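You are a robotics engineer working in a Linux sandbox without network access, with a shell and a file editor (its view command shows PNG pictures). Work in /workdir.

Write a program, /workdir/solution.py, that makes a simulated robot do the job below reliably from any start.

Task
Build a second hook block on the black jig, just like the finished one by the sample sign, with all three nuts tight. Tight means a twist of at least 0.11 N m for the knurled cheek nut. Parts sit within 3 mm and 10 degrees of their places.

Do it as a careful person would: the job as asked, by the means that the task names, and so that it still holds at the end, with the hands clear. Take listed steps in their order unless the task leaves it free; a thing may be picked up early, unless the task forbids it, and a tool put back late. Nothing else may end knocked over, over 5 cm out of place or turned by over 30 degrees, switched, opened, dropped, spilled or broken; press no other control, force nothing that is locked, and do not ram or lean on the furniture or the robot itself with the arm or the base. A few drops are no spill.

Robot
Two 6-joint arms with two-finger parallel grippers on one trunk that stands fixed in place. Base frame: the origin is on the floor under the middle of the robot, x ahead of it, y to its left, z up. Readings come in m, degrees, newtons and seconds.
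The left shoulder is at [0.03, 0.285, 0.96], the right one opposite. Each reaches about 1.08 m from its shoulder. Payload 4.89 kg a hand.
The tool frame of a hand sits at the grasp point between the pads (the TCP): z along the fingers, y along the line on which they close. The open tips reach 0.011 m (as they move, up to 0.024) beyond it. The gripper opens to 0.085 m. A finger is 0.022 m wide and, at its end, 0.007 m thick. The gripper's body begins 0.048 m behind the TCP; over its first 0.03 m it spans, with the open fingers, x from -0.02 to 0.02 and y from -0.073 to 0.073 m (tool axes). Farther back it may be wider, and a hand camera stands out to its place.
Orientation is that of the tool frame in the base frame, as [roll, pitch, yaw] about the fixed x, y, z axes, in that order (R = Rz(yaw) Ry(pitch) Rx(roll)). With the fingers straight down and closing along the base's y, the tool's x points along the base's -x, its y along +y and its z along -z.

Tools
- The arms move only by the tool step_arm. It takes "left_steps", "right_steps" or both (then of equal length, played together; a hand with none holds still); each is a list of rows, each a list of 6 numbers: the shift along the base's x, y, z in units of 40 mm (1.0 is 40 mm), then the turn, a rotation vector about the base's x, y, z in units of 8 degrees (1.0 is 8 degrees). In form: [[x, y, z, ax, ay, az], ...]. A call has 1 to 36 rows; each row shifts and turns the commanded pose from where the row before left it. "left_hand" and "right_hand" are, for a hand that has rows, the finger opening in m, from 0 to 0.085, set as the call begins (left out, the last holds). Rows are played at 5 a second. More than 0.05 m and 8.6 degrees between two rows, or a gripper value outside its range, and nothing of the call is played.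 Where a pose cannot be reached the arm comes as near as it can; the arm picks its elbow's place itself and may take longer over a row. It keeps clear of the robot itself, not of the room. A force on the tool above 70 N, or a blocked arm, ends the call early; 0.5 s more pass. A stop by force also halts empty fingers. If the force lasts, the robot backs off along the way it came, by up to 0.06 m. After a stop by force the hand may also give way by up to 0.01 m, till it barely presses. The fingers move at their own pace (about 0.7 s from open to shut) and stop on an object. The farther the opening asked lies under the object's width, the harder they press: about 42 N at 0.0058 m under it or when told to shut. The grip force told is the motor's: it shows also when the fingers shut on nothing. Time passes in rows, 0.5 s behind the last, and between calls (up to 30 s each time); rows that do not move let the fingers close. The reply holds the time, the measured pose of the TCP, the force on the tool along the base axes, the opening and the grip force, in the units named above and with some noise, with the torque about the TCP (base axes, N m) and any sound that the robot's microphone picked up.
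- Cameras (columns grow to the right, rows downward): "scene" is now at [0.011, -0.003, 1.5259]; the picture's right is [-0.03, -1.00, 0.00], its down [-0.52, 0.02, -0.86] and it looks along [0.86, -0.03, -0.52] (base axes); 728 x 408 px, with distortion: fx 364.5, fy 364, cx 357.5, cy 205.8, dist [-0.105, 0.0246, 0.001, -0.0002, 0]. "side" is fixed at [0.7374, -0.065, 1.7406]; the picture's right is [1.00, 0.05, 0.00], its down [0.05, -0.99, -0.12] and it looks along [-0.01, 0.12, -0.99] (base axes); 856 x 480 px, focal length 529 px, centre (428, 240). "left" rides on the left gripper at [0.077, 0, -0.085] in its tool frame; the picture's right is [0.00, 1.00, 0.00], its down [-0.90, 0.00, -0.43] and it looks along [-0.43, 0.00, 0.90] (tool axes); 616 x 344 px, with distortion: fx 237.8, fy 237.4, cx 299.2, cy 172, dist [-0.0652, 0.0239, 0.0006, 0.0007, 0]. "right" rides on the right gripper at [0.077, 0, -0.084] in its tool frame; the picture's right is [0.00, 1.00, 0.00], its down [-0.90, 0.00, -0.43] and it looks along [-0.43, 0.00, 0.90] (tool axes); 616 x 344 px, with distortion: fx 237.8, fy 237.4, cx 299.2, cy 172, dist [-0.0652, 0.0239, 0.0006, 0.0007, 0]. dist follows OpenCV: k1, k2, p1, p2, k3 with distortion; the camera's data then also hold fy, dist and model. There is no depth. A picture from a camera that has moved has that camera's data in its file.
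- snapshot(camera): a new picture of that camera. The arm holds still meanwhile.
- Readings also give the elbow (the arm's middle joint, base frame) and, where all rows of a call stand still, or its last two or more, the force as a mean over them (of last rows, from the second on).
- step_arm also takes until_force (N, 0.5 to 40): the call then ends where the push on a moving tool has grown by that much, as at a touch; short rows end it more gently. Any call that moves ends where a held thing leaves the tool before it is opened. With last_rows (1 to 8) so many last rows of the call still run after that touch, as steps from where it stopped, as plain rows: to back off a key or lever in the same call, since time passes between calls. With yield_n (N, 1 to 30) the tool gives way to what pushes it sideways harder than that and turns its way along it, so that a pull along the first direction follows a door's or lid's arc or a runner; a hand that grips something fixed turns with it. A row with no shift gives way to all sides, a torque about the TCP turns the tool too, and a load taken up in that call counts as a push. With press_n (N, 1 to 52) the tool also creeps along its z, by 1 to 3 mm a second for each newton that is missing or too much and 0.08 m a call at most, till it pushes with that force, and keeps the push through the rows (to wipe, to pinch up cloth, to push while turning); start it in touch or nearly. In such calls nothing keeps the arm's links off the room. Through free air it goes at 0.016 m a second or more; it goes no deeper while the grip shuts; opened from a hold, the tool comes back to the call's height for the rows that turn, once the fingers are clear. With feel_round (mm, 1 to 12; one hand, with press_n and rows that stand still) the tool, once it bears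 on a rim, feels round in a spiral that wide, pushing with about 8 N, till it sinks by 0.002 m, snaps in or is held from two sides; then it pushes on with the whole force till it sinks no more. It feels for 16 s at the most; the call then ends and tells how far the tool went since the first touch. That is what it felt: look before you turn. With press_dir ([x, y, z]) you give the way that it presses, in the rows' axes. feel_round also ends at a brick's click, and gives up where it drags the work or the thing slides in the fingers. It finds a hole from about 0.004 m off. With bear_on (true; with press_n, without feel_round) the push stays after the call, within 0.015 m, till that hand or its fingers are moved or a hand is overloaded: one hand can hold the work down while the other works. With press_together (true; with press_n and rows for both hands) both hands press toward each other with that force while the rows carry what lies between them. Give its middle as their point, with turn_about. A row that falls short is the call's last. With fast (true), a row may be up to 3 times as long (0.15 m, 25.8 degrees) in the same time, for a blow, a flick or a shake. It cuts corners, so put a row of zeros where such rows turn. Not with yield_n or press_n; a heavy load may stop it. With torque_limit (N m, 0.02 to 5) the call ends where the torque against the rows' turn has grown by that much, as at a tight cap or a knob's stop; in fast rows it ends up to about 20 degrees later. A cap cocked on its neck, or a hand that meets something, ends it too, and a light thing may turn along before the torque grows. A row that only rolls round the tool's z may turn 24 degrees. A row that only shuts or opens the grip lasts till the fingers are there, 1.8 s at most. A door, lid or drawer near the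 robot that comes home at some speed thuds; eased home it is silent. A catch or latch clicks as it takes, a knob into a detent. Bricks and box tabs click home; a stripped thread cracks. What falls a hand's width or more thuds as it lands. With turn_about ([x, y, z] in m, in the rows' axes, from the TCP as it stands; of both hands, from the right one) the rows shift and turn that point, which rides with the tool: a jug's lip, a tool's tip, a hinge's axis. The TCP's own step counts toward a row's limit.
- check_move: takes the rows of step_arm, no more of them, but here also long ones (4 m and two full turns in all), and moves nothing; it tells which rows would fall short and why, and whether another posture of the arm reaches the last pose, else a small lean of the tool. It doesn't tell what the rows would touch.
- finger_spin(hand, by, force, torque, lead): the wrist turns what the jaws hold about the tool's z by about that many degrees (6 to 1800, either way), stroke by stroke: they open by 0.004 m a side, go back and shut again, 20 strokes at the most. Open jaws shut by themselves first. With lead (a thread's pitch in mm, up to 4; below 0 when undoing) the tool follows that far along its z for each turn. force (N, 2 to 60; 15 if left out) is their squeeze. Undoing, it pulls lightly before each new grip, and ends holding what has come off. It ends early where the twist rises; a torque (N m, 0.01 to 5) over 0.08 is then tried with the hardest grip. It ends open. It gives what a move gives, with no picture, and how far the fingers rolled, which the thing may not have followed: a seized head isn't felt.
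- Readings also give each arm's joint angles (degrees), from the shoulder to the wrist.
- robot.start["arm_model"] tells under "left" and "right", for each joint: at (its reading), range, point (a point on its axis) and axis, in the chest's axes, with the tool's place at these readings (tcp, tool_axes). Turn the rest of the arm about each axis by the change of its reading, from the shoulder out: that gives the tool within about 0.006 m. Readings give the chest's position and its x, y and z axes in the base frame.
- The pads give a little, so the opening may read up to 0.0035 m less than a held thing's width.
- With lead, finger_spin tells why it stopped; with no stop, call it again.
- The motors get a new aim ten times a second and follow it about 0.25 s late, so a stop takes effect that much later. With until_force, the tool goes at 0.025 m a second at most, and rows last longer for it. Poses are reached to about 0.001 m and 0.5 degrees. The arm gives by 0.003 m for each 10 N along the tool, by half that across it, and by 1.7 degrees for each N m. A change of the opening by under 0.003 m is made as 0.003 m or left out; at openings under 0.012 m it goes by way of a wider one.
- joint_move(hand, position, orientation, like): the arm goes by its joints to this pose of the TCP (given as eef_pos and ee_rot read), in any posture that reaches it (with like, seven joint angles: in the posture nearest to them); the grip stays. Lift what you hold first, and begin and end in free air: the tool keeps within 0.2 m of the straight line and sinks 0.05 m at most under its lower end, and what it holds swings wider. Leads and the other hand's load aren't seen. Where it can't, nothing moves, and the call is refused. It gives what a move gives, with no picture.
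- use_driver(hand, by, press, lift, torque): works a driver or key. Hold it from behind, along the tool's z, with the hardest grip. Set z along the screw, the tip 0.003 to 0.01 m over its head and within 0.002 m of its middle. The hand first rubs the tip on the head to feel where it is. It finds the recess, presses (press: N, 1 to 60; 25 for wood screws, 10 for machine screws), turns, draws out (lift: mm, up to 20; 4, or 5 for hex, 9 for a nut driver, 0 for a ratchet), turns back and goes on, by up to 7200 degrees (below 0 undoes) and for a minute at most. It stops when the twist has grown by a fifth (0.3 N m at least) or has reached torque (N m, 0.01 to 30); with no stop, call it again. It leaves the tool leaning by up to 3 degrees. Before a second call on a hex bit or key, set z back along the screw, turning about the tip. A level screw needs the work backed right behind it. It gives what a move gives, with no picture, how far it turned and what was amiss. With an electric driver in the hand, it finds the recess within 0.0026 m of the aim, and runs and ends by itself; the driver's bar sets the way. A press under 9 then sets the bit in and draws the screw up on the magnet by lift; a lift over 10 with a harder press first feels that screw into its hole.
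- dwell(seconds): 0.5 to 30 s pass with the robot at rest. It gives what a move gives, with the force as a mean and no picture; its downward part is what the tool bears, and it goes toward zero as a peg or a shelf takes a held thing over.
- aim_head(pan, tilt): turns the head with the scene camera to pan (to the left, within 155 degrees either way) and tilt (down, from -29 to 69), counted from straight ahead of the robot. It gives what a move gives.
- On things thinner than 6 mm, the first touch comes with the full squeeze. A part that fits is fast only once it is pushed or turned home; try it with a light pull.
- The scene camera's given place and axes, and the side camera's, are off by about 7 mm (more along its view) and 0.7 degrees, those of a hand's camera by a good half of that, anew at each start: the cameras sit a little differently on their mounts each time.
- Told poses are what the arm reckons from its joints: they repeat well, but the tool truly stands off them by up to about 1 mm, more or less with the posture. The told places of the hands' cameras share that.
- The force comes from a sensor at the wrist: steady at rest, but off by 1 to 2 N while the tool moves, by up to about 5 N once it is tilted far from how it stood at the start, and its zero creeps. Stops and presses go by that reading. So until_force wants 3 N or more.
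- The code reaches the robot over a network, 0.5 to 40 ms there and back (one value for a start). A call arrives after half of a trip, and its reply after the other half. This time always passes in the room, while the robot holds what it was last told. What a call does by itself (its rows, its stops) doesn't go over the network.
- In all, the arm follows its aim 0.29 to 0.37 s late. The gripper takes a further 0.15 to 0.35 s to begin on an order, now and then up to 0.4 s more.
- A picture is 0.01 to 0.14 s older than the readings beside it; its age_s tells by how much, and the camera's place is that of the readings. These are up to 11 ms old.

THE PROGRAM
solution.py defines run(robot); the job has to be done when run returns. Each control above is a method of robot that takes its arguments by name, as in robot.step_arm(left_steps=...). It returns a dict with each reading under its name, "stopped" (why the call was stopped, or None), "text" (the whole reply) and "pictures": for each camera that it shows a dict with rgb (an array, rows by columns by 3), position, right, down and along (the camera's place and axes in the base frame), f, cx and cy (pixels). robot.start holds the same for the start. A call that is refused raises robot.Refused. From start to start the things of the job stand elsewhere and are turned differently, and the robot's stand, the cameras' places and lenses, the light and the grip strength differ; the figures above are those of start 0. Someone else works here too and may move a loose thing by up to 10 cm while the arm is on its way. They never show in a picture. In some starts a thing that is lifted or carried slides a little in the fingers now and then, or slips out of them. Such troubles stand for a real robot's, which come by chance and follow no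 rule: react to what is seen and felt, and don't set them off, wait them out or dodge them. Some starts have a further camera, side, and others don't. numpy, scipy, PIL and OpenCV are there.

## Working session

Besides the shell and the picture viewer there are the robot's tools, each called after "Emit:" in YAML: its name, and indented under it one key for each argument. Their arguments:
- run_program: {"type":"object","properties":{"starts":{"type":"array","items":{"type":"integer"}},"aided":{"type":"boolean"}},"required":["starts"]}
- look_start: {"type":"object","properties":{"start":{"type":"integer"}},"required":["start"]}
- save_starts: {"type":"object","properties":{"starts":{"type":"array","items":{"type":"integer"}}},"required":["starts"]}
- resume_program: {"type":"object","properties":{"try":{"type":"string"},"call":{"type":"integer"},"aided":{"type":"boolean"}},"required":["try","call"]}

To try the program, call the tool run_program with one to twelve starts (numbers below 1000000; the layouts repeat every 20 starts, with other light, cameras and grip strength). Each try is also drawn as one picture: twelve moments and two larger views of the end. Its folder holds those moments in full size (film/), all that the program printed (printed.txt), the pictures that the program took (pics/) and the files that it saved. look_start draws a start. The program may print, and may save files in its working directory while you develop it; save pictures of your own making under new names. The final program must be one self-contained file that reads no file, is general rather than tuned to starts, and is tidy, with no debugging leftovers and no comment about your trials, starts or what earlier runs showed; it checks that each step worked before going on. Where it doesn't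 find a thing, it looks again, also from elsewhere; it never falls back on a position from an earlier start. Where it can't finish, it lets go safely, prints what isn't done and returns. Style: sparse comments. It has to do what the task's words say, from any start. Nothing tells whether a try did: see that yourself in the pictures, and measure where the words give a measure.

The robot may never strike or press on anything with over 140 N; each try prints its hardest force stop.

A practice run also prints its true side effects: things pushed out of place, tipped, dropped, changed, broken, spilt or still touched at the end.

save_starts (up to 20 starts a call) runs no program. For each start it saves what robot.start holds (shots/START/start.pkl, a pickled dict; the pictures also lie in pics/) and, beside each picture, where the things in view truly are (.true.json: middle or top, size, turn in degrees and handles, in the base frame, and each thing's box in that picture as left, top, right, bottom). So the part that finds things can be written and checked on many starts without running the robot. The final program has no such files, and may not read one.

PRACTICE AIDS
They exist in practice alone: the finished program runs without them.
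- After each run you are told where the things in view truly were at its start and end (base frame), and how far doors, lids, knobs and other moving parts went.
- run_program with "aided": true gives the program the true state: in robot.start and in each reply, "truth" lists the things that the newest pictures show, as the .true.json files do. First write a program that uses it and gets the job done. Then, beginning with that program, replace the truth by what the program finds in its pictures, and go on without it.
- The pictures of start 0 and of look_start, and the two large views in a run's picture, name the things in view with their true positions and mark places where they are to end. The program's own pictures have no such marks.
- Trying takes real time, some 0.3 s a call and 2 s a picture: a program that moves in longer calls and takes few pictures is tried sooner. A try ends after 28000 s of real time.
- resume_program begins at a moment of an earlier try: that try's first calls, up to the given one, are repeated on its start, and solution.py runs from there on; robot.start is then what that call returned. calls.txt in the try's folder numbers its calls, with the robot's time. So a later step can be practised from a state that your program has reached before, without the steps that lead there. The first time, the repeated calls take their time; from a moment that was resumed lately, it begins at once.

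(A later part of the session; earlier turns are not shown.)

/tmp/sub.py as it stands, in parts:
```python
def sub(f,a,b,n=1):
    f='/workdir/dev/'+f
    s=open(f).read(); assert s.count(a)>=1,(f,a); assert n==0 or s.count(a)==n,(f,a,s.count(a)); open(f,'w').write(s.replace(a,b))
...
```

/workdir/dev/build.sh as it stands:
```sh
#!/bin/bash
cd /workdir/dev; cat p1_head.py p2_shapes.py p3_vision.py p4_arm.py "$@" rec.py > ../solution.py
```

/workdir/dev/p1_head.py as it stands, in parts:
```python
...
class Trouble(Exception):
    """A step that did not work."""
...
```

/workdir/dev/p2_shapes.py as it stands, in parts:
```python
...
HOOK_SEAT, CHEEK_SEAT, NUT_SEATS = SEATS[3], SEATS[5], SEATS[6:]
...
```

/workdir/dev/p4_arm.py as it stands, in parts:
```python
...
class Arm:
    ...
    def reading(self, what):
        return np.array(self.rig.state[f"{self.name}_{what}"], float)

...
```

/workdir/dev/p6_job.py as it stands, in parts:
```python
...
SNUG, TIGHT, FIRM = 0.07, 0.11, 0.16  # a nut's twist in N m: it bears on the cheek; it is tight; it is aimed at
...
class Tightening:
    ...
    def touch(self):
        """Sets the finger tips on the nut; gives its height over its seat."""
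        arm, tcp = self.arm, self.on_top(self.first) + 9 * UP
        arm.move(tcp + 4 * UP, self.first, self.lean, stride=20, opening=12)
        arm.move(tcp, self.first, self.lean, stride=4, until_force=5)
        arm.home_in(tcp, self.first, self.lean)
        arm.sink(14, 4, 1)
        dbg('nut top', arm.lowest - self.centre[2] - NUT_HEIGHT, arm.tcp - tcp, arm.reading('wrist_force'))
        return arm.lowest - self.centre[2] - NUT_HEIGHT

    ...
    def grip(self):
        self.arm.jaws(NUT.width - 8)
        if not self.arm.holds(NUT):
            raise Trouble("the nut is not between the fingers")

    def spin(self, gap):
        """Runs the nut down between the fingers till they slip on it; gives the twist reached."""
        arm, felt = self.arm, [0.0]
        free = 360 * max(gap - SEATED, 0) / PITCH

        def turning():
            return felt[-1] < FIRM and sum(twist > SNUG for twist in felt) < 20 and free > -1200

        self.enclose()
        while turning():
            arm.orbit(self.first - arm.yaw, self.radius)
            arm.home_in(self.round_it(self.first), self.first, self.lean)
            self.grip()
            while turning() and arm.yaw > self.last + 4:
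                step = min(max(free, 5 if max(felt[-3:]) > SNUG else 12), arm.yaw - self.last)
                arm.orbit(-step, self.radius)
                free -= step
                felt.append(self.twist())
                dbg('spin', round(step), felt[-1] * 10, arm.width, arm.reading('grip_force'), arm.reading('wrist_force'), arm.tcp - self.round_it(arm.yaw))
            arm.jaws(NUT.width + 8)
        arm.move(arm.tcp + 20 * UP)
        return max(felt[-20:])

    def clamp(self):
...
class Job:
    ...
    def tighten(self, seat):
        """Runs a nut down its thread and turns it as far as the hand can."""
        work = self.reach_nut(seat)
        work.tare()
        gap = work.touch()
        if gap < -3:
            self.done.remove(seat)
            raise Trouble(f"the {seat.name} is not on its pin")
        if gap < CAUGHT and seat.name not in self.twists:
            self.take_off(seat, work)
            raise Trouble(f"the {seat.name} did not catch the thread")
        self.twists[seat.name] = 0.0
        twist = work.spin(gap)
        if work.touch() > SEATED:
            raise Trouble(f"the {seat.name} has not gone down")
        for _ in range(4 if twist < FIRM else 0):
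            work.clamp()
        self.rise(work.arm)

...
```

```bash
cd /workdir; cat dev/exnew.py; cat dev/xs.py; cat dev/p4_arm.py
```

```text
SPIN = True
_Y0 = {}
def _yaw(self):
    arm = self.arm
    for cam in (arm.name, 'scene'):
        arm.rig.call('snapshot', camera=cam); T = arm.rig.state['truth']
        N = [t for t in T if 'cheek nut' in t['name'] and apart(1000 * np.array(t['centre']), self.centre) < 10]
        if N: break
    if not N: return '?', ''
    y0 = _Y0.setdefault(self.name, N[0]['yaw'])
    return f"{(y0 - N[0]['yaw'] + 60) % 360 - 60:.0f}", ''.join(str(t.get('tilt')) for t in sorted(T, key=lambda t: t['name']) if t['name'] in ('front cheek', 'red hook'))
def _wrap(name):
    f = getattr(Tightening, name)
    def g(self, *a):
        r = f(self, *a)
        if name == 'touch' and self.name in _Y0: dbg('X', self.name, f'g{r:.1f}')
        else:
            d, t = _yaw(self); dbg('X', self.name, f"{name[0].upper()}{name[1:3] if name == 'prove' else ''}{'' if r is None else f'{r:.2f}'}>{d}/{t}")
        return r
    setattr(Tightening, name, g)
for _n in ('touch', 'spin', 'clamp', 'prove'): _wrap(_n)
_reach = Job.reach_nut
def _reach2(self, seat):
    w = _reach(self, seat); w.name = seat.name[:4]; dbg('X', w.name, f'NEW {w.arm.name[0]}{w.lean}'); return w
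Job.reach_nut = _reach2
_take = Job.take_off
def _take2(self, seat, work):
    _Y0.pop(work.name, None); _take(self, seat, work)
Job.take_off = _take2
_straight = Job.straighten_hook
def _straight2(self, slack):
    if not _Y0.get('flip') and (self.jig[1] > 90 or self.jig[0] > 900):
        _Y0['flip'] = 1; _flip(self)
    _straight(self, slack)
Job.straighten_hook = _straight2
_plain = Job.build
def _build(self):
    _plain(self)
    dbg('BUILT')
    for seat in NUT_SEATS[::-1]:
        w = self.reach_nut(seat); arm = w.arm; w.first = w.last; out = []
        with suppress(Trouble):
            w.enclose()
            for limit in (0.08, 0.11, 0.13, 0.16):
                w.grip(); g = arm.reading('grip_force'); hit = arm.orbit(12, w.radius, 3, torque_limit=limit); arm.jaws(28)
                out.append(f"{100 * limit:.0f}{'+' if hit else '-'}@{_yaw(w)[0]}")
        dbg('X', w.name, f'UNDO {g:.0f}N', ' '.join(out)); self.rise(arm)
Job.build = _build
import sys,re,glob
for d in sorted(glob.glob('/workdir/runs/'+sys.argv[1])):
    print('==',d.split('/')[-1]); rows={}
    for l in open(d+'/dbg.txt'):
        if m:=re.search(r'\] X (\w+) (.*)',l): rows.setdefault(m[1],[]).append(m[2].replace('NEW ','|'))
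        elif 'TROUBLE' in l: print('  ',l.strip()[:110])
    for k,v in rows.items(): print('  ',k,' '.join(v))
# ---------------------------------------------------------------- moving

ARM_FOOT, WRIST_ASIDE, WRIST_LINK, HAND_LENGTH = np.array([60.0, 420.0, 960.0]), 134.0, 100.0, 242.0
MAX_STRETCH, MAX_ROLL = 809.0, 168.0
STILL = np.zeros(6)
FINE = np.array([40, 40, 40, 16, 16, 16])


def tool_axes(yaw, lean=0.0):
    """Fingers down, the camera on the side of yaw; lean tips the fingers away from that side."""
    upright = np.column_stack([heading(yaw), heading(yaw - 90), -UP])
    return upright @ Rotation.from_euler("y", -lean, degrees=True).as_matrix()


def finger_drop(width, lean):
    """How far the lowest corner of the finger tips is under the TCP."""
    return finger_reach(width) * np.cos(np.radians(lean)) + 12 * abs(np.sin(np.radians(lean)))


def overhang(lean):
    """How far the TCP of a leaning hand stands beside the point that it grips."""
    return 0.4 * (lean - np.clip(lean, -20, 20))


def corner_offset(lean):
    """How far the TCP of a leaning hand stands beside the lowest edge of its nearly shut fingers."""
    return finger_reach(0) * np.sin(np.radians(lean)) - 11 * np.cos(np.radians(lean)) * np.sign(lean)


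def row(shift, before, after):
    turn = Rotation.from_matrix(after @ before.T).as_rotvec(degrees=True)
    return np.r_[shift / 40, turn / 8]


class Arm:
    def __init__(self, rig, name):
        self.rig, self.name = rig, name
        self.side = 1 if name == "left" else -1
        self.foot = ARM_FOOT * (1, self.side, 1)
        self.mount = np.zeros(6)
        self.bench = None  # the bench's height as this arm sees or feels it
        self.sightings = None  # views of the bare jig, and its pose in each

    def reading(self, what):
        return np.array(self.rig.state[f"{self.name}_{what}"], float)

    @property
    def tcp(self):
        return 1000 * self.reading("eef_pos")

    @property
    def axes(self):
        return Rotation.from_euler("xyz", self.reading("ee_rot"), degrees=True).as_matrix()

    @property
    def width(self):
        return 1000 * float(self.reading("width"))

    @property
    def yaw(self):
        return self.unwound(bearing(self.axes[:, 1]) + 90, self.tcp)

    @property
    def lean(self):
        return np.degrees(np.arcsin(-self.axes[2, 0]))

    @property
    def lowest(self):
        return self.tcp[2] - finger_drop(self.width, self.lean)

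    def swing(self, point):
        """The bearing of the arm's plane with its wrist at point."""
        offset = point[:3] - self.foot
        return bearing(offset) + self.side * np.degrees(np.arcsin(WRIST_ASIDE / np.hypot(*offset[:2])))

    def unwound(self, yaw, point):
        middle = self.swing(point) + 180
        return middle + wrap(yaw - middle)

    def posture(self, tcp, yaw, lean=0.0):
        """How far the arm is stretched and its last joint rolled at a pose."""
        axes = tool_axes(yaw, lean)
        wrist = tcp - HAND_LENGTH * axes[:, 2]
        left = heading(self.swing(wrist) + 90)
        link = np.cross(axes[:, 2], left)
        link /= np.linalg.norm(link)
        stretch = np.linalg.norm(wrist - self.foot + self.side * WRIST_ASIDE * left - WRIST_LINK * link)
        return stretch, abs(bearing(-link @ axes))

    def reaches(self, tcp, yaw, lean=0.0, spare=0.0):
        stretch, roll = self.posture(tcp, yaw, lean)
        return stretch < MAX_STRETCH - spare and roll < MAX_ROLL

    def drawn_in(self, tcp, yaw, lean=0.0):
        """The pose's place, moved toward the arm's foot till it is in reach."""
        inward = -heading(bearing(tcp - self.foot))
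        while self.posture(tcp, yaw, lean)[0] > MAX_STRETCH - 8:
            tcp = tcp + 2 * inward
        return tcp

    def play(self, rows, opening=None, **options):
        """Plays rows; tells whether a touch or twist that the options ask for ended them."""
        if opening is not None:
            options[f"{self.name}_hand"] = float(np.clip(opening, 0, 85)) / 1000
        for first in range(0, len(rows), 36):
            steps = [[float(value) for value in step] for step in rows[first:first + 36]]
            stopped = self.rig.call("step_arm", **{f"{self.name}_steps": steps}, **options)["stopped"]
            if stopped and "left the tool" in stopped:
                raise Slipped("a part slipped from the fingers")
            if stopped and "until_force" not in options and "torque grew" not in stopped:
                raise Trouble(stopped)
            if stopped:
                return True
        return False

    def move(self, tcp, yaw=None, lean=None, stride=40.0, **options):
        """Goes to a pose and rests there; the way is straight unless a turn would leave the arm's reach."""
        first = np.r_[self.tcp, self.yaw, self.lean]
        last = np.r_[tcp, self.unwound(self.yaw if yaw is None else yaw, tcp), self.lean if lean is None else lean]
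        way, turn = np.linalg.norm((last - first)[:3]), np.linalg.norm((last - first)[3:])
        detour = 0.075 * turn * max(abs(first[4]), abs(last[4]))
        poses = np.linspace(first, last, int(max((way + detour) / stride, turn / 7.5)) + 2)
        for pose in poses[1:-1] if turn > 15 else ():
            pose[:3] = self.drawn_in(pose[:3], *pose[3:])
        axes = [self.axes] + [tool_axes(*pose[3:]) for pose in poses[1:]]
        rows = list(map(row, np.diff(poses[:, :3], axis=0), axes, axes[1:]))
        if self.play(rows + [STILL] * 2, **options):
            raise Trouble("something is in the hand's way")
        if np.linalg.norm(tcp - self.tcp) > 6:
            raise Trouble("the arm fell short")

    def home_in(self, tcp, yaw, lean):
        """Ends a move with the whole steps of 1 mm and half a degree that the arm can make."""
        for _ in range(3):
            error = row(tcp - self.tcp, self.axes, tool_axes(yaw, lean)) * FINE
            steps = np.round(error) * (abs(error) > (0.6, 0.6, 1.0, 0.7, 0.7, 0.7))
            if not steps.any():
                return
            self.play([steps / FINE, STILL, STILL])

    def sink(self, depth, force=4.0, stride=2.0):
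        """Goes down by depth; tells whether it met something on the way."""
        count = int(depth / stride) + 1
        return self.play([[0, 0, -depth / count / 40, 0, 0, 0]] * count, until_force=force)

    def lift_off(self, height):
        """Ends a press and goes up till the TCP is at least that high."""
        for _ in range(6):
            with suppress(Slipped):
                self.play([np.r_[UP * 8 / 40, 0, 0, 0]] * 2 + [STILL] * 2)
                if self.tcp[2] > height:
                    return
        raise Trouble("the hand does not come free")

    def orbit(self, angle, radius, stride=23.0, **options):
        """Screws the hand round an upright axis that is radius behind the TCP."""
        count = int(abs(angle) / (stride if abs(self.lean) < 2 else min(stride, 8))) + 1
        yaws = self.yaw + angle * np.arange(count + 1) / count
        rows = [np.r_[(radius * (heading(end) - heading(start)) + PITCH * (end - start) / 360 * UP) / 40,
                      0, 0, (end - start) / 8] for start, end in zip(yaws, yaws[1:])]
        return self.play(rows + [STILL] * 2, **options)

    def jaws(self, opening):
        self.play([STILL] * 2, opening)

    def holds(self, kind):
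        return abs(self.width - kind.width) < 2.5 and self.reading("grip_force") > 5

    def twist(self, centre, count=1):
        """The torque about the upright through centre with the arm at rest, as a mean of so many readings."""
        readings = []
        for index in range(count):
            if index:
                self.play([STILL])
            lever = (self.tcp - centre) / 1000
            readings.append((self.reading("wrist_torque") + np.cross(lever, self.reading("wrist_force")))[2])
        return np.mean(readings)

    def look(self):
        view = View(self.rig.call("snapshot", camera=self.name)["pictures"][self.name], self.mount)
        view.mask_gripper(self.tcp, self.axes, self.width)
        return view


class Rig:
    def __init__(self, robot):
        self.robot, self.state = robot, dict(robot.start)
        self.left, self.right = Arm(self, "left"), Arm(self, "right")
        self.arms = self.left, self.right

    def call(self, control, **arguments):
        try:
            reply = getattr(self.robot, control)(**arguments)
        except self.robot.Refused as refusal:
            raise Trouble(str(refusal)) from refusal
        self.state.update(reply)
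        return reply
```

```bash
cd /workdir; ls runs | tail -75 | tr '\n' ' '; echo; python3 dev/xs.py '045*' | cut -c1-220; python3 dev/xs.py '044*' | cut -c1-260 | head -40
```

```text
032_start204 032_start205 032_start206 032_start207 032_start208 032_start209 032_start210 032_start211 033_start212 033_start213 033_start214 033_start215 033_start216 033_start217 033_start218 033_start219 033_start236 033_start241 033_start247 033_start253 034_start213 035_start236 036_start213 037_start207 037_start211 037_start213 037_start236 037_start247 038_start213 039_start262 040_start213 041_start111 041_start204 041_start206 041_start207 041_start211 041_start217 041_start236 041_start247 041_start262 042_start111 042_start206 042_start207 042_start211 042_start217 042_start236 043_start111 043_start207 043_start217 044_start111 044_start121 044_start207 044_start236 045_start101 045_start111 045_start121 045_start204 045_start206 045_start207 045_start213 045_start217 045_start236 045_start262 046_start121 046_start206 046_start217 047_start101 047_start111 047_start121 047_start204 047_start206 047_start207 047_start213 047_start236 047_start262 
== 045_start101
   [927] !!! TROUBLE something is in the hand's way [928.8, -9.5, 836.6] 28.4
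   [1120] !!! TROUBLE a part slipped from the fingers [924.3, 41.8, 830.0] 11.9
   [1177] !!! TROUBLE the nut is not between the fingers [937.7, 6.8, 828.8] 11.9
   [1238] !!! TROUBLE a part slipped from the fingers [924.5, 0.8, 831.4] 6.9
   [1303] !!! TROUBLE the nut is not between the fingers [902.5, 2.5, 829.1] 11.6
   [1371] !!! TROUBLE the nut is not between the fingers [885.5, 0.2, 826.1] 11.6
   [1413] !!! TROUBLE the jig can't be made out [819.9, 199.9, 1020.2] 85.1
   [1454] !!! TROUBLE the jig can't be made out [820.1, 200.0, 1020.3] 85.1
   [1495] !!! TROUBLE the jig can't be made out [820.0, 199.9, 1019.8] 85.1
   [1529] !!! TROUBLE the jig is not where it was seen [876.3, 4.5, 851.5] 12.5
   [1571] !!! TROUBLE the jig can't be made out [820.4, 200.6, 1020.3] 85.1
   hook |r15 T4.23>0/32 S0.17>127/02 g0.1 C>198/02 C>263/02 |r15 g0.0 S0.16>262/02 g0.1 C>296/01 C>-44/67
   wide |l20 T4.95>0/02 S0.19>126/02 g0.2 C>159/02 C>166/02 |l15 g2.3 |l25 g-0.0 S0.17>?/ g-4.4 |r20 g0.3 |l15 g1.4 S0.17>?/ g-4.0 |l10 g0.5 S0.17>?/ g-4.9
   midd |r20 T5.06>0/02 S0.18>130/02 g0.1 C>202/02 |r20 g-0.1 S0.18>203/02 g-0.1 C>229/02 C>241/02
== 045_start111
   hook |l0 T4.57>0/03 S0.10>37/00 g-0.4 P>37/00 C>125/00 C>173/00 |l0 g-0.2 S0.17>173/00 g-0.3 C>199/00 C>209/00 |l0 Pro0.13>209/00 |l0 UNDO 25N 8+@207 11+@207 13+@208 16-@207
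   wide |l0 T5.25>0/00 S0.16>1/00 g0.8 C>1/00 C>1/00 |l0 g0.7 S0.17>1/00 g0.6 C>1/00 C>1/00 |l0 Pro0.13>0/00 |l0 UNDO 26N 8+@-1 11+@-3 13+@-5 16-@-16
   midd |l0 T5.33>0/00 S0.17>0/00 g0.7 C>0/00 C>0/00 |l0 g0.8 S0.22>0/00 g0.5 C>0/00 C>0/00 |l0 Pro0.13>-1/00 |l0 UNDO 25N 8+@-1 11+@0 13-@-2 16-@-12
== 045_start121
   [83] !!! TROUBLE the teal sheave has slid in the fingers [915.2, -21.5, 848.7] 49.6
   [122] !!! TROUBLE the teal sheave has slid in the fingers [915.9, -22.9, 847.9] 49.6
   [162] !!! TROUBLE the teal sheave has slid in the fingers [916.2, -22.8, 848.1] 49.6
   hook |r15 T4.31>0/03 S0.15>49/00 g-0.7 P>50/00 C>133/00 C>190/00 |r15 g-0.8 S0.21>189/00 g-0.7 C>200/00 C>224/00 |r10 Pro0.15>223/00 |r15 UNDO 36N 8+@223 11+@223 13+@223 16+@222
   wide |l20 T5.27>0/00 S0.20>0/00 g0.3 C>0/00 C>-1/00 |l15 g0.3 S0.20>1/00 g0.5 C>1/00 C>0/00 |l20 Pro0.15>0/00 |l20 UNDO 36N 8+@-1 11+@-4 13+@-6 16-@-19
   midd |r20 T4.84>0/00 S0.18>0/00 g0.1 C>0/00 C>0/00 |r20 g0.0 S0.21>1/00 g0.1 C>1/00 C>1/00 |r20 Pro0.15>2/00 |r20 UNDO 35N 8+@-1 11+@-7 13-@-19 16-@-31
== 045_start204
   [72] !!! TROUBLE the teal sheave is not where it was seen [877.7, 64.6, 845.6] 64.7
   [429] !!! TROUBLE a part slipped from the fingers [644.3, -69.3, 845.9] 10.9
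   [606] !!! TROUBLE a part slipped from the fingers [613.0, -72.9, 848.8] 11.2
   hook |r0 T4.60>0/32 S0.11>-12/10 g-0.1 P>-6/10 C>66/11 C>99/11 |r0 g-0.1 S0.15>98/00 g-0.1 P>98/00 C>130/00 C>143/00 |r0 Pro0.11>142/00 |r0 Pro0.11>141/00 |r0 Pro0.11>140/00 |r0 Pro0.11>139/00 |r0 Pro0.11>138/00
   wide |l0 T5.22>0/10 S0.17>-2/00 g0.8 C>0/00 C>-1/00 |l0 g0.7 S0.16>0/00 g0.6 P>0/00 C>0/00 C>0/00 |l0 Pro0.11>-1/00 |l0 Pro0.11>-1/00 |l0 Pro0.11>-1/00 |l0 Pro0.11>-1/00 |l0 Pro0.11>-1/00
   midd |l0 T-0.04>0/00 S0.01>125/00 g0.1 P>154/00 C>234/00 C>-46/00 |l0 g-0.1 S0.02>71/00 g-0.1 P>80/00 C>163/00 C>247/00 |l0 Pro0.00>282/00 |l0 g-0.5 S0.02>42/00 g-0.1 P>62/00 C>145/00 C>227/00 |l0 Pro0.00>262/00 |l0 g
== 045_start206
   [53] !!! TROUBLE the cream sheave is not where it was seen [901.7, 18.1, 849.4] 44.5
   [205] !!! TROUBLE a part slipped from the fingers [519.0, -138.6, 846.4] 10.9
   hook |r0 T0.31>0/03 S0.03>130/22 g0.3 P>159/02 C>247/31 C>-24/21 |r0 g-0.0 S0.00>96/02 g0.1 P>115/12 C>203/11 C>292/11 |r0 Pro0.00>-32/12 |r0 g0.2 S0.04>86/02 g0.2 P>144/02 C>233/02 C>-39/12 |r0 Pro0.00>-3/12 |r0 g0.1
   wide |l0 T5.30>0/21 S0.18>1/02 g0.5 C>1/02 C>1/02 |l0 g0.4 S0.21>2/12 g0.4 C>1/02 C>1/02 |l0 Pro0.13>-1/12 |l0 Pro0.13>0/12 |l0 Pro0.13>14/12 |l0 Pro0.13>14/02 |l0 Pro0.13>14/12
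   midd |r0 T5.27>0/02 S0.20>1/02 g0.5 C>0/12 C>0/02 |r0 g0.6 S0.19>1/02 g0.6 C>1/02 C>1/02 |r0 Pro0.13>0/12 |r0 Pro0.13>0/12 |r0 Pro0.13>0/12 |r0 Pro0.13>0/02 |r0 Pro0.13>0/12
== 045_start207
   [159] !!! TROUBLE the front cheek has slid in the fingers [712.5, 189.4, 839.9] 34.8
   hook |l0 T4.40>0/14 S0.17>54/00 g-0.2 C>139/00 C>217/00 |l0 g-0.4 S0.22>216/00 g-0.5 C>234/00 C>233/00 |l0 Pro0.15>232/00 |l0 UNDO 39N 8+@232 11+@232 13+@232 16+@232
   wide |l0 T5.28>0/00 S0.24>1/00 g0.3 C>1/00 C>1/00 |l0 g0.3 S0.28>1/00 g0.5 C>1/00 C>2/00 |l0 Pro0.15>-1/00 |l0 UNDO 39N 8+@-1 11+@-3 13+@-5 16-@-17
   midd |l0 T5.18>0/00 S0.24>0/00 g0.4 C>0/00 C>0/00 |l0 g0.4 S0.19>1/00 g0.3 C>1/00 C>1/00 |l0 Pro0.15>-1/00 |l0 UNDO 39N 8+@-1 11+@-3 13+@-6 16-@-18
== 045_start213
   hook |l0 T4.78>0/32 S0.13>123/02 g0.6 P>123/02 C>170/02 C>196/02 |l0 g0.4 S0.17>195/02 g0.4 C>229/02 C>240/02 |l0 Pro0.12>241/02 |l0 UNDO 25N 8+@241 11+@240 13+@240 16+@240
   wide |l0 T5.48>0/02 S0.12>118/02 g0.6 P>119/02 C>156/02 C>183/02 |l0 g0.5 S0.16>182/02 g0.5 C>205/02 C>208/02 |l0 Pro0.12>208/02 |l0 UNDO 25N 8+@208 11-@207 13+@208 16-@207
   midd |l0 T5.68>0/02 S0.12>123/02 g0.5 P>125/02 C>195/02 C>198/02 |l0 g0.7 S0.17>198/02 g0.5 C>232/02 C>235/02 |l0 Pro0.13>234/02 |l0 UNDO 24N 8+@235 11+@235 13-@233 16-@233
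== 045_start217
   hook |l0 T4.40>0/13 S0.13>44/00 g-0.2 P>48/00 C>130/00 C>186/00 |l0 g-0.2 S0.16>186/00 g-0.2 C>211/00 C>230/00 |l0 Pro0.15>229/00 |l0 UNDO 29N 8+@229 11+@229 13+@228 16+@228
   wide |l0 T5.60>0/00 S0.19>0/00 g0.6 C>0/00 C>0/00 |l0 g0.8 S0.16>1/00 g0.7 C>1/00 C>1/00 |l0 Pro0.15>0/00 |l0 UNDO 30N 8+@-1 11+@-3 13+@-6 16-@-18
   midd |l0 T5.30>0/00 S0.19>0/00 g0.7 C>0/00 C>0/00 |l0 g0.8 S0.22>0/00 g0.7 C>0/00 C>0/00 |l0 Pro0.15>0/00 |l0 UNDO 30N 8+@-2 11+@-5 13+@-10 16-@-21
== 045_start236
   [407] !!! TROUBLE the nut has been moved [578.4, -71.8, 790.2] 33.6
   hook |r0 T4.68>0/02 S0.09>27/00 g-0.2 P>50/00 C>106/00 C>132/00 |r0 g-0.2 S0.14>131/00 g-0.3 P>131/00 C>139/00 C>145/00 |r0 Pro0.11>144/00 |r0 UNDO 18N 8+@144 11+@144 13-@142 16-@142
   wide |l0 T5.65>0/00 S0.15>0/00 g0.8 P>0/00 C>0/00 C>0/00 |l0 g0.8 S0.14>0/00 g0.8 P>0/00 C>-1/00 C>-1/00 |l0 Pro0.11>-1/00 |l0 UNDO 19N 8+@-1 11+@-2 13-@-2 16+@-2
   midd |l0 T5.51>0/00 S0.13>1/00 g0.9 P>0/00 C>1/00 C>1/00 |l0 g0.6 S0.12>1/00 g0.7 P>1/00 C>0/00 C>1/00 |l0 Pro0.11>-1/00 |l0 UNDO 19N 8+@0 11+@-1 13+@-1 16-@-5
== 045_start262
   hook |r0 T4.66>0/03 S0.18>125/02 g0.5 C>210/02 C>277/02 |r0 g0.2 S0.19>277/02 g0.4 C>-46/02 C>-39/02 |r0 Pro0.00>-4/00 |r0 g0.0 S0.17>21/00 g0.1 C>21/00 C>21/00 |r0 Pro0.15>19/00 |r0 Pro0.15>19/00 |r0 UNDO 36N 8+@18 1
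   wide |l0 T5.38>0/02 S0.14>128/02 g0.3 P>130/02 C>198/02 C>227/02 |l0 g0.3 S0.19>227/02 g0.3 C>252/01 C>266/01 |l0 Pro0.15>264/00 |l0 Pro0.00>-60/00 |l0 g-0.2 S0.17>7/00 g-0.1 C>13/00 C>12/00 |l0 Pro0.15>12/00 |l0 UNDO
   midd |l0 T5.41>0/02 S0.15>132/02 g0.4 P>138/02 C>226/02 C>257/02 |l0 g0.4 S0.18>256/02 g0.5 C>292/01 C>-40/00 |l0 Pro0.15>-42/00 |l0 Pro0.15>-8/00 |l0 Pro0.15>15/00 |l0 UNDO 36N 8+@15 11+@12 13-@1 16-@-12
== 044_start111
   hook left lean 0 gap 4.5 d 0 03 free 3-1 5-1 8-1 11-1 d 71 13 spin 0.10 d 30 00 on 11+-13 14+-0 18-9 d 31 00 bear 21(9,39) 19(7,38) 19(10,39) [-0.4 d106] 23(7,38) 25(10,39) 23(13,42) [-0.6 d169] d 169 00 again 11+-10 14+-11 18-12 d 169 00 bear 22(11,39) 21(
   shut 21.4 31.7
   text stopped in row 3 (left hand): the torque grew by the amount asked; the commanded pose is now the measured one
   wide left lean 0 gap 5.4 d 0 00 spin 0.20 d 1 00 on 11+-11 14+-5 18+-5 d 0 00 bear 12(7,37) 34(10,39) 28(16,41) [0.1 d1] 11(8,37) 29(13,39) 29(14,40) [0.4 d1] d 1 00 again 11+-11 14+-5 18+-4 d 1 00 bear 14(9,39) 34(14,41) 31(16,41) [-0.0 d1] 13(8,37) 32(12,
   midd left lean 0 gap 5.1 d 0 00 spin 0.15 d 0 00 on 11+-2 14+-5 18+-3 d -1 00 bear 18(8,39) 29(10,39) 37(11,40) [-0.1 d-1] 16(9,39) 31(10,40) 31(12,39) [0.1 d-1] d -1 00 again 11+-6 14+-6 18+-5 d 0 00 bear 17(12,39) 30(10,41) 29(8,40) [0.2 d-1] 16(7,39) 29(
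== 044_start121
   [63] !!! TROUBLE the cream sheave has slid in the fingers [933.1, 2.9, 850.5] 29.5
   hook right lean 15 gap 4.3 d 0 03 free 3+-1 5-1 8-2 11-2 d 59 03 spin 0.19 d 131 02 on 11+-6 14+-13 18+-10 d 131 02
   text stopped in row 3 (right hand): the torque grew by the amount asked; the commanded pose is now the measured one
   shut 35.5 35.7
== 044_start207
   hook left lean 0 gap 4.6 d 0 03 free 3-2 5-5 8-4 11-2 d 72 03 spin 0.18 d 126 02 on 11+-4 14+-17 18+-17 d 128 02
   shut 38.3 38.9
   text stopped in row 2 (left hand): the torque grew by the amount asked; the commanded pose is now the measured one
== 044_start236
   [53] !!! TROUBLE the cream sheave is not where it was seen [898.7, 10.5, 849.3] 43.9
   hook right lean 0 gap 4.6 d 0 12 free 3-2 5-3 8-2 11-3 d 72 12 spin 0.10 d 29 00 on 11+-4 14-9 18-7 d 30 00 bear 23(10,38) 22(10,41) 25(12,39) [-0.7 d93] 24(9,38) 20(7,40) 24(9,41) [-0.6 d126] d 126 00
   shut 19.0 18.4
   text stopped in row 4 (right hand): the torque grew by the amount asked; the commanded pose is now the measured one
   wide left lean 0 gap 5.5 d 0 00 spin 0.15 d 1 00 on 11+-5 14-10 18-8 d 1 00
```

```bash
cd /workdir; for d in runs/04[123]_*; do echo "== $d"; grep -h -i -E "hook" $d/dbg.txt | grep -v -E "\] hook [0-9]|=== |TROUBLE" | cut -c1-420 | head -6; done 2>/dev/null | head -80
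```

```text
== runs/041_start111
[41] seen hook [725.42, 258.21, 759.96, 344.83] 0.78
[116] found hook 0.84 [725.53, 257.69, 759.95, 345.19] 0.77 eye [6.47, -0.35, -173.83]
[132] seated? hook 0 [-0.34, -0.51, 0.0, -5.39] 0.44 True
[524] seated? hook end nut 0 [-0.13, 0.46, 5.0, 0.0] 0.76 True
[698] TIGHT hook end nut
[853] UNDO hook end nut left 0 z 0.807 yaw 12.0 own 0.17 gap 0.23
== runs/041_start204
[41] seen hook [844.74, 209.1, 759.37, 258.94] 0.78
[114] found hook 0.81 [844.35, 208.6, 760.02, 258.77] 0.77 eye [34.5, -2.52, -182.44]
[130] seated? hook 0 [0.31, -0.43, 0.0, -0.33] 0.6 True
[588] seated? hook end nut 0 [0.03, 0.03, 5.0, 0.0] 0.67 True
[733] TIGHT hook end nut
[838] UNDO hook end nut right 0 z 0.807 yaw 1.0 own 0.23 gap 0.54
== runs/041_start206
[41] seen hook [765.5, 86.5, 759.57, 60.51] 0.8
[113] found hook 0.88 [763.59, 85.53, 759.69, 60.22] 0.87 eye [36.04, 5.31, -166.69]
[142] seen hook [758.91, 57.96, 759.69, 89.77] 0.81
[145] found hook 0.89 [756.86, 56.35, 759.69, 89.63] 0.87 eye [35.99, 6.18, -166.19]
[163] seated? hook 0 [-0.65, -0.27, 0.0, 1.28] 0.58 True
[537] seated? hook end nut 0 [0.9, -0.69, 5.0, 0.0] 0.77 True
== runs/041_start207
[41] seen hook [749.52, 285.06, 761.08, 140.18] 0.76
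[71] seen hook [752.07, 286.03, 759.3, 140.64] 0.8
[136] found hook 0.83 [749.8, 285.04, 759.3, 139.62] 0.78 eye [33.82, -0.15, -170.16]
[153] seated? hook 0 [-0.13, -1.28, 0.0, 1.32] 0.58 True
[512] seated? hook end nut 0 [-0.09, -0.19, 5.0, 0.0] 0.72 True
[678] TIGHT hook end nut
== runs/041_start211
[41] seen hook [725.41, 259.71, 761.28, 345.07] 0.73
[117] found hook 0.85 [724.82, 259.13, 759.43, 345.17] 0.8 eye [-0.24, -7.38, -171.63]
[133] seated? hook 0 [-1.13, -1.22, 0.0, -8.63] 0.47 True
[484] seated? hook end nut 0 [0.01, -0.59, 5.0, 0.0] 0.83 True
[646] TIGHT hook end nut
[754] UNDO hook end nut left 0 z 0.807 yaw 94.0 own 0.23 gap -0.23
== runs/041_start217
[41] seen hook [746.8, 236.98, 760.34, 261.34] 0.88
[115] found hook 0.89 [746.33, 237.16, 760.5, 261.61] 0.86 eye [37.21, -6.73, -175.74]
[133] seated? hook 0 [-0.27, 0.57, 0.0, 0.45] 0.64 True
[500] seated? hook end nut 0 [0.61, -0.19, 5.0, 0.0] 0.67 True
[677] TIGHT hook end nut
[796] UNDO hook end nut left 0 z 0.807 yaw -127.0 own 0.22 gap -0.66
== runs/041_start236
[41] seen hook [812.83, 170.35, 759.01, 51.44] 0.88
[115] found hook 0.85 [813.66, 170.21, 760.61, 51.07] 0.8 eye [5.98, 4.76, -180.34]
[132] seated? hook 0 [-1.23, -1.02, 0.0, 25.31] 0.53 False
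[135] seated? hook 60 [-0.03, 0.38, 0.0, 1.03] 0.68 True
[570] seated? hook end nut 0 [-0.17, 0.27, 5.0, 0.0] 0.69 True
[977] TIGHT hook end nut
== runs/041_start247
[41] seen hook [750.0, 286.24, 760.38, 141.13] 0.82
[113] found hook 0.87 [750.06, 285.08, 760.31, 139.95] 0.9 eye [31.28, -2.99, -170.75]
[129] seated? hook 0 [0.1, -0.09, 0.0, 0.41] 0.62 True
[479] seated? hook end nut 0 [0.11, -0.09, 5.0, 0.0] 0.68 True
[684] TIGHT hook end nut
[792] UNDO hook end nut left 0 z 0.807 yaw 111.0 own 0.16 gap -0.13
== runs/041_start262
[41] seen hook [852.97, 149.53, 759.89, 341.99] 0.77
[113] found hook 0.85 [852.54, 149.72, 760.04, 341.59] 0.75 eye [13.93, -2.99, -162.89]
[129] seated? hook 0 [-0.36, -1.05, 0.0, -9.51] 0.53 False
[132] seated? hook 60 [1.04, -1.07, 0.0, 1.16] 0.73 True
[599] seated? hook end nut 0 [-0.16, -0.18, 5.0, 0.0] 0.66 True
[818] TIGHT hook end nut
== runs/042_start111
[41] seen hook [726.41, 257.53, 759.9, 344.44] 0.77
[117] found hook 0.85 [725.85, 257.63, 759.98, 344.9] 0.82 eye [5.72, -1.55, -173.88]
[133] seated? hook 0 [-0.6, -0.57, 0.0, -3.42] 0.47 True
[193] seated? hook end nut 0 [-0.59, 0.6, 5.0, 0.0] 0.79 True
[366] TIGHT hook end nut
[999] TIGHT hook end nut
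== runs/042_start206
[41] seen hook [765.61, 86.11, 759.89, 60.42] 0.83
[82] seen hook [765.97, 86.83, 759.67, 60.39] 0.84
[143] found hook 0.88 [763.67, 85.61, 759.67, 60.83] 0.9 eye [36.68, 5.84, -166.57]
[159] seated? hook 0 [-0.8, -0.4, 0.0, 0.93] 0.6 True
[217] seated? hook end nut 0 [-0.33, 0.37, 5.0, 0.0] 0.72 True
[385] TIGHT hook end nut
== runs/042_start207
[41] seen hook [749.31, 285.3, 761.35, 140.36] 0.77
[191] found hook 0.84 [750.15, 284.86, 759.12, 139.48] 0.85 eye [34.34, 3.69, -171.03]
```

```bash
cd /workdir; for s in 111 211 217 247 236 204; do echo "== $s"; grep -A7 "UNDO hook" runs/041_start$s/dbg.txt | cut -c1-200; done; cat dev/undo.py | head -30
```

```text
== 111
[853] UNDO hook end nut left 0 z 0.807 yaw 12.0 own 0.17 gap 0.23
[916] UNDO   undo 25N 1:-1 1:-4 1:-7 2:-8 1:-7 2:-5 2:-7 2:-10 2:-8 2:1 2:-7 2:-5 2:-6 2:-13
[982] UNDO   redo 26N 1:7 1:8 1:7 1:8 1:12 1:14 1:5 1:6 1:10 1:13 1:9 1:11 1:14 1:7 1:4
[984] jig 0.62 [682.49, 1.5, 775.95, 225.06] 0.78
[1000] idle [0.49, 0.41, 0.57]
[1004] nut top 0.49 [-0.19, -0.77, -8.45] [0.8, -0.8, 1.2]
[1005] STATE touch 0.49 [(-34, 807, 13), (4, 808, 47), (37, 808, 142)] [('red h', 788, 2), ('front', 801, 0)] 
[1005] UNDO wide end nut left 0 z 0.808 yaw 142.0 own 0.16 gap 0.49
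== 211
[754] UNDO hook end nut left 0 z 0.807 yaw 94.0 own 0.23 gap -0.23
[818] UNDO   undo 30N 2:-7 2:-9 3:-9 4:-7 5:-8 5:-4 7:-10 11:-6 18:-4 26:-5 35:-5 43:-5 50:-2 58:-2
[884] UNDO   redo 30N 48:5 38:7 28:8 22:8 16:7 14:8 13:8 13:9 10:11 9:9 9:10 8:10 5:12 3:12 2:13
[886] jig 0.61 [680.61, 3.37, 775.43, 224.38] 0.75
[902] idle [-0.22, -0.09, -0.04]
[905] nut top 0.67 [0.58, -0.44, -8.33] [-0.6, -0.7, 0.8]
[906] STATE touch 0.67 [(-33, 807, 96), (4, 808, -36), (37, 808, 141)] [('red h', 788, 0), ('front', 801, 0)] 
[906] UNDO wide end nut left 0 z 0.808 yaw 141.0 own 0.22 gap 0.67
== 217
[796] UNDO hook end nut left 0 z 0.807 yaw -127.0 own 0.22 gap -0.66
[859] UNDO   undo 30N 1:-7 1:-6 2:-5 2:-4 3:-5 4:-8 8:-7 12:-6 20:-4 28:-5 36:-4 43:-3 52:-4 60:-3
[925] UNDO   redo 30N 50:5 40:6 30:8 24:7 18:7 18:7 18:6 16:7 11:11 9:8 8:10 7:8 6:10 3:10 3:8
[927] jig 0.6 [682.37, 73.96, 776.5, 224.12] 0.84
[943] idle [-0.18, -0.09, -0.11]
[949] nut top 0.38 [-0.73, -0.78, -8.6] [2.4, -0.4, 0.2]
[950] STATE touch 0.38 [(38, 807, -124), (76, 808, -141), (108, 808, -154)] [('red h', 788, 0), ('front', 801, 0)] 
[950] UNDO wide end nut left 0 z 0.808 yaw -154.0 own 0.16 gap 0.38
== 247
[792] UNDO hook end nut left 0 z 0.807 yaw 111.0 own 0.16 gap -0.13
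[856] UNDO   undo 41N 1:-9 1:-13 2:-17 2:-17 3:-16 3:-14 3:-12 4:-17 8:-20 16:-15 24:-8 32:-8 40:-6 48:-3
[922] UNDO   redo 40N 38:6 28:7 18:10 12:13 12:9 12:8 11:13 10:13 10:13 9:13 9:14 6:17 6:14 5:11 5:11
[924] jig 0.51 [717.4, 108.83, 776.31, 224.33] 0.82
[940] idle [0.08, 0.08, -0.02]
[943] nut top 0.89 [0.06, -0.07, -8.11] [0.1, 0.3, 1.3]
[944] STATE touch 0.89 [(73, 807, 116), (111, 808, -165), (143, 808, -82)] [('red h', 788, 0), ('front', 801, 0)] 
[944] UNDO wide end nut left 0 z 0.808 yaw -82.0 own 0.23 gap 0.89
== 236
[1084] UNDO hook end nut right 0 z 0.807 yaw -90.0 own 0.14 gap 0.42
[1147] UNDO   undo 19N 1:-6 1:-6 1:-2 1:-4 1:-6 2:-7 1:-8 1:-5 2:1 2:-6 2:-1 2:-6 2:-11 2:-3
[1213] UNDO   redo 18N 1:9 1:5 1:9 0:8 0:6 0:8 0:9 0:8 0:5 0:4 0:9 0:6 0:5 0:9 -1:8
[1216] jig 0.72 [752.54, -68.82, 776.61, 224.41] 0.8
[1232] idle [-0.06, -0.17, -0.14]
[1235] nut top 0.67 [0.37, 0.03, -8.31] [0.8, 0.6, 0.4]
[1236] STATE touch 0.67 [(-103, 807, -91), (-66, 808, -36), (-34, 808, -146)] [('red h', 788, 2), ('front', 801, 0)] 
[1236] UNDO wide end nut left 0 z 0.808 yaw -146.0 own 0.22 gap 0.67
== 204
[838] UNDO hook end nut right 0 z 0.807 yaw 1.0 own 0.23 gap 0.54
[901] UNDO   undo 18N 0:-8 1:-4 1:-4 1:-3 1:-8 1:-10 1:-8 1:-7 1:-4 1:-7 2:-4 2:-7 2:-9 2:-5
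[968] UNDO   redo 18N 1:10 1:7 1:10 1:9 1:7 1:9 0:14 0:9 0:8 0:7 0:10 0:9 0:7 0:12 0:11
[971] jig 0.64 [680.92, -67.38, 776.02, 223.81] 0.65
[987] idle [0.2, 0.11, 0.25]
[991] nut top 0.52 [0.14, -0.35, -8.42] [-0.4, -0.6, 0.0]
[992] STATE touch 0.52 [(-104, 807, 1), (-66, 807, 114), (-34, 808, 139)] [('red h', 788, 2), ('front', 801, 0)] 
[992] UNDO wide end nut left 0 z 0.808 yaw 139.0 own 0.22 gap 0.52
import sys,re,glob
for d in sorted(glob.glob('/workdir/runs/'+sys.argv[1])):
    print('==',d[-12:]); first={}; stop=False; N=None; rest=''
    for l in open(d+'/dbg.txt'):
        if 'PROBE' in l: print(l.split('PROBE',1)[1].rstrip())
        if 'UNDO' in l: print(l.split('UNDO',1)[1].rstrip()); stop=True
        elif 'STATE' in l and not stop:
            N=eval(re.search(r'(\[\(.*?\)\]|\[\])',l.split('STATE')[1])[1]); rest=l.split(')]',1)[-1].strip()
            if 'touch' in l:
                for y,z,a in N:
                    if z>810: first[len(first)]=(y,a)
    print('  placed',list(first.values()),'end',N,rest)
```

```bash
cd /workdir; cat /tmp/sub.py; grep -n "FIRM\|SNUG\|NUT_SEATS =" dev/p*.py; cat dev/p1_head.py
```

```text
def sub(f,a,b,n=1):
    f='/workdir/dev/'+f
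    s=open(f).read(); assert s.count(a)>=1,(f,a); assert n==0 or s.count(a)==n,(f,a,s.count(a)); open(f,'w').write(s.replace(a,b))
def between(f,a,b,new):
    f='/workdir/dev/'+f
    s=open(f).read(); i=s.index(a); j=s.index(b,i); open(f,'w').write(s[:i]+new+s[j:])
dev/p2_shapes.py:120:HOOK_SEAT, CHEEK_SEAT, NUT_SEATS = SEATS[3], SEATS[5], SEATS[6:]
dev/p6_job.py:9:SNUG, TIGHT, FIRM = 0.07, 0.11, 0.16  # a nut's twist in N m: it bears on the cheek; it is tight; it is aimed at
dev/p6_job.py:104:            return felt[-1] < FIRM and sum(twist > SNUG for twist in felt) < 20 and free > -1200
dev/p6_job.py:112:                step = min(max(free, 5 if max(felt[-3:]) > SNUG else 12), arm.yaw - self.last)
dev/p6_job.py:789:        for _ in range(4 if twist < FIRM else 0):
"""Builds a hook block on the jig: sheaves, spacers, hook, front cheek and three nuts.

Lengths are in mm and angles in degrees. A thing's pose is [x, y, z of its underside, yaw].
"""
from collections import namedtuple
from contextlib import suppress
from itertools import product

import cv2
import numpy as np
from scipy.optimize import least_squares
from scipy.spatial.transform import Rotation

UP = np.array([0.0, 0.0, 1.0])


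class Trouble(Exception):
    """A step that did not work."""


class Slipped(Trouble):
    """The fingers lost what they held or bore on."""


def heading(angle):
    return np.array([np.cos(np.radians(angle)), np.sin(np.radians(angle)), 0.0])


def bearing(vector):
    return np.degrees(np.arctan2(vector[1], vector[0]))


def wrap(angle):
    return (angle + 180.0) % 360.0 - 180.0


def turned(angle):
    return np.column_stack([heading(angle), heading(angle + 90), UP])


def apart(a, b):
    return np.hypot(a[0] - b[0], a[1] - b[1])


def point_on(pose, along, across=0.0, up=0.0):
    return pose[:3] + turned(pose[3]) @ (along, across, up)


def attitude(pose):
    """The pose's axes; pitch and roll may follow its yaw."""
    return Rotation.from_euler("ZYX", pose[3:], degrees=True).as_matrix() if len(pose) > 4 else turned(pose[3])


def placed(points, pose):
    return points[:, :3] @ attitude(pose).T + pose[:3]
```

```bash
cd /workdir; cp -r dev dev_bak_047 2>/dev/null; python3 - <<'E'
import sys; sys.path.insert(0,'/tmp')
from sub import *
f='p6_job.py'
sub(f,"""it is tight; it is aimed at
""","""it is tight; it is aimed at
WEAK_GRIP, STRONG_GRIP = 21, 32  # in N
""")
sub(f,'''        """Runs the nut down between the fingers till they slip on it; gives the twist reached."""
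''','''        """Runs the nut down between the fingers till they slip on it; gives their squeeze."""
''')
sub(f,'''            raise Trouble("the nut is not between the fingers")
''','''            raise Trouble("the nut is not between the fingers")
        return float(self.arm.reading("grip_force"))
''')
sub(f,"arm, felt = self.arm, [0.0]","arm, felt, squeeze = self.arm, [0.0], 0.0")
sub(f,'''self.first, self.lean)
            self.grip()
''','''self.first, self.lean)
            squeeze = max(squeeze, self.grip())
''')
sub(f,"        return max(felt[-20:])\n","        dbg('spun', max(felt[-20:]) * 10)\n        return squeeze\n")
sub(f,'''            self.grip()
            twist = float(np.clip(arm.reading("grip_force") / 200, TIGHT, 0.13))
''','''            twist = float(np.clip(self.grip() / 200, TIGHT, 0.13))
''')
sub(f,"twist = work.spin(gap)","squeeze = work.spin(gap)")
sub(f,'''        for _ in range(4 if twist < FIRM else 0):
''','''        # A weak grip slips too early, and at the hook's end the cheek gives under the nut.
        for _ in range(4 if squeeze < WEAK_GRIP else 2 if seat is NUT_SEATS[0] else int(squeeze < STRONG_GRIP)):
''')
E
grep -n "def spin" -A26 dev/p6_job.py; cat dev/exflip.py; grep -n "SEATS" dev/p2_shapes.py; sed -n 105,122p dev/p2_shapes.py
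```

```text
100:    def spin(self, gap):
101-        """Runs the nut down between the fingers till they slip on it; gives their squeeze."""
102-        arm, felt, squeeze = self.arm, [0.0], 0.0
103-        free = 360 * max(gap - SEATED, 0) / PITCH
104-
105-        def turning():
106-            return felt[-1] < FIRM and sum(twist > SNUG for twist in felt) < 20 and free > -1200
107-
108-        self.enclose()
109-        while turning():
110-            arm.orbit(self.first - arm.yaw, self.radius)
111-            arm.home_in(self.round_it(self.first), self.first, self.lean)
112-            squeeze = max(squeeze, self.grip())
113-            while turning() and arm.yaw > self.last + 4:
114-                step = min(max(free, 5 if max(felt[-3:]) > SNUG else 12), arm.yaw - self.last)
115-                arm.orbit(-step, self.radius)
116-                free -= step
117-                felt.append(self.twist())
118-                dbg('spin', round(step), felt[-1] * 10, arm.width, arm.reading('grip_force'), arm.reading('wrist_force'), arm.tcp - self.round_it(arm.yaw))
119-            arm.jaws(NUT.width + 8)
120-        arm.move(arm.tcp + 20 * UP)
121-        dbg('spun', max(felt[-20:]) * 10)
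122-        return squeeze
123-
124-    def clamp(self):
125-        """Turns the nut on a little while the finger tips beside it press the cheek down."""
126-        arm = self.arm
SPIN = True
def _tilts(self, spot):
    self.look_from(spot, 0)
    return [(np.round(1000 * np.array(t['centre']) - spot[:3]).tolist(), t['tilt']) for t in self.rig.state['truth'] if 'cheek nut' in t['name'] and apart(1000 * np.array(t['centre']), spot) < 45]
_mw = Job.move_wheel
def _mw2(self, kind, grasp, pose, goal, lean, lift):
    _mw(self, kind, grasp, pose, goal, lean, lift)
    self.rig.call('snapshot', camera=grasp.arm.name)
    dbg('X wheel', [(np.round((1000 * np.array(t['centre']) - goal[:3]) @ turned(grasp.yaw)).tolist(), t['tilt']) for t in self.rig.state['truth'] if 'cheek nut' in t['name'] and apart(1000 * np.array(t['centre']), goal) < 45])
Job.move_wheel = _mw2
def _flip(self):
    if self.stale: self.survey()
    thing = min(self.things(NUT), key=lambda t: apart(t.pose, self.jig)); blocks = self.blocks(thing)
    way = best_turnover(self.rig.arms, self.handy_spots(40, blocks)[:8], blocks, self.safe_height - self.bench)
    dbg('X way', way[0].name, way[1], way[2])
    plan = best_transfer(self.rig.arms, thing, [way[2]], True, blocks, self.safe_height)
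    self.pick(thing, plan.grasp); self.set_down(plan.goal)
    self.turn_over(*way); self.stale = True
    dbg('X flipped', _tilts(self, way[2]))
114:SEATS = [Seat("cream sheave", CREAM, WIDE_PIN, 0), Seat("teal sheave", TEAL, MIDDLE_PIN, 0),
120:HOOK_SEAT, CHEEK_SEAT, NUT_SEATS = SEATS[3], SEATS[5], SEATS[6:]
LIES = {TEAL.name: [Lie(wheel(4.4, (8, 12), (25, 3.3)), 90, 25)],
        CREAM.name: [Lie(wheel(4.4, (8, 12), (15, 3.3)), *way) for way in ((51, 13.8), (90, 15))],
        SPACER.name: [Lie(wheel(4.4, (7.8, 4)), 90, 8)], NUT.name: [Lie(wheel(2.7, (9.6, 5)), 90, 10)]}

JIG_BLOCKS = [(0, 80, 32, 0, -3)] + [(x, 0, 0, 4, PIN_TIP) for x in PINS]
REST_BLOCKS = [(-40, 5, 22, 0, 0), (46, 5, 22, 0, 0), (3, 43, 5, 0, -5.5)]

# The build: what goes where along the jig, and at which height over the back cheek.
Seat = namedtuple("Seat", "name kind along height")
SEATS = [Seat("cream sheave", CREAM, WIDE_PIN, 0), Seat("teal sheave", TEAL, MIDDLE_PIN, 0),
         Seat("lower spacer", SPACER, HOOK_PIN, 0), Seat("hook", HOOK, HOOK_PIN, 8),
         Seat("upper spacer", SPACER, HOOK_PIN, 16), Seat("front cheek", CHEEK, 0, STACK),
         Seat("hook end nut", NUT, HOOK_PIN, STACK + PLATE),
         Seat("wide end nut", NUT, WIDE_PIN, STACK + PLATE),
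         Seat("middle nut", NUT, MIDDLE_PIN, STACK + PLATE)]
HOOK_SEAT, CHEEK_SEAT, NUT_SEATS = SEATS[3], SEATS[5], SEATS[6:]
```

```bash
cd /workdir/dev; python3 - <<'E'
s=open('exnew.py').read()
i=s.index('_straight = Job'); j=s.index('_plain = Job.build')
open('exnew2.py','w').write(s[:i]+s[j:])
E
python3 final.py; cp ../solution.py old/final_b.py; ./build.sh p5_plan.py p6_job.py exnew2.py; python3 -c "import ast;ast.parse(open('/workdir/solution.py').read())"; cp ../solution.py old/dev048.py; nproc
```

```text
long 1680 122 print("The hook block is built:", ", ".join(f"{nut} stands {
unused in match_scores {'score'}
1681 lines
2
```

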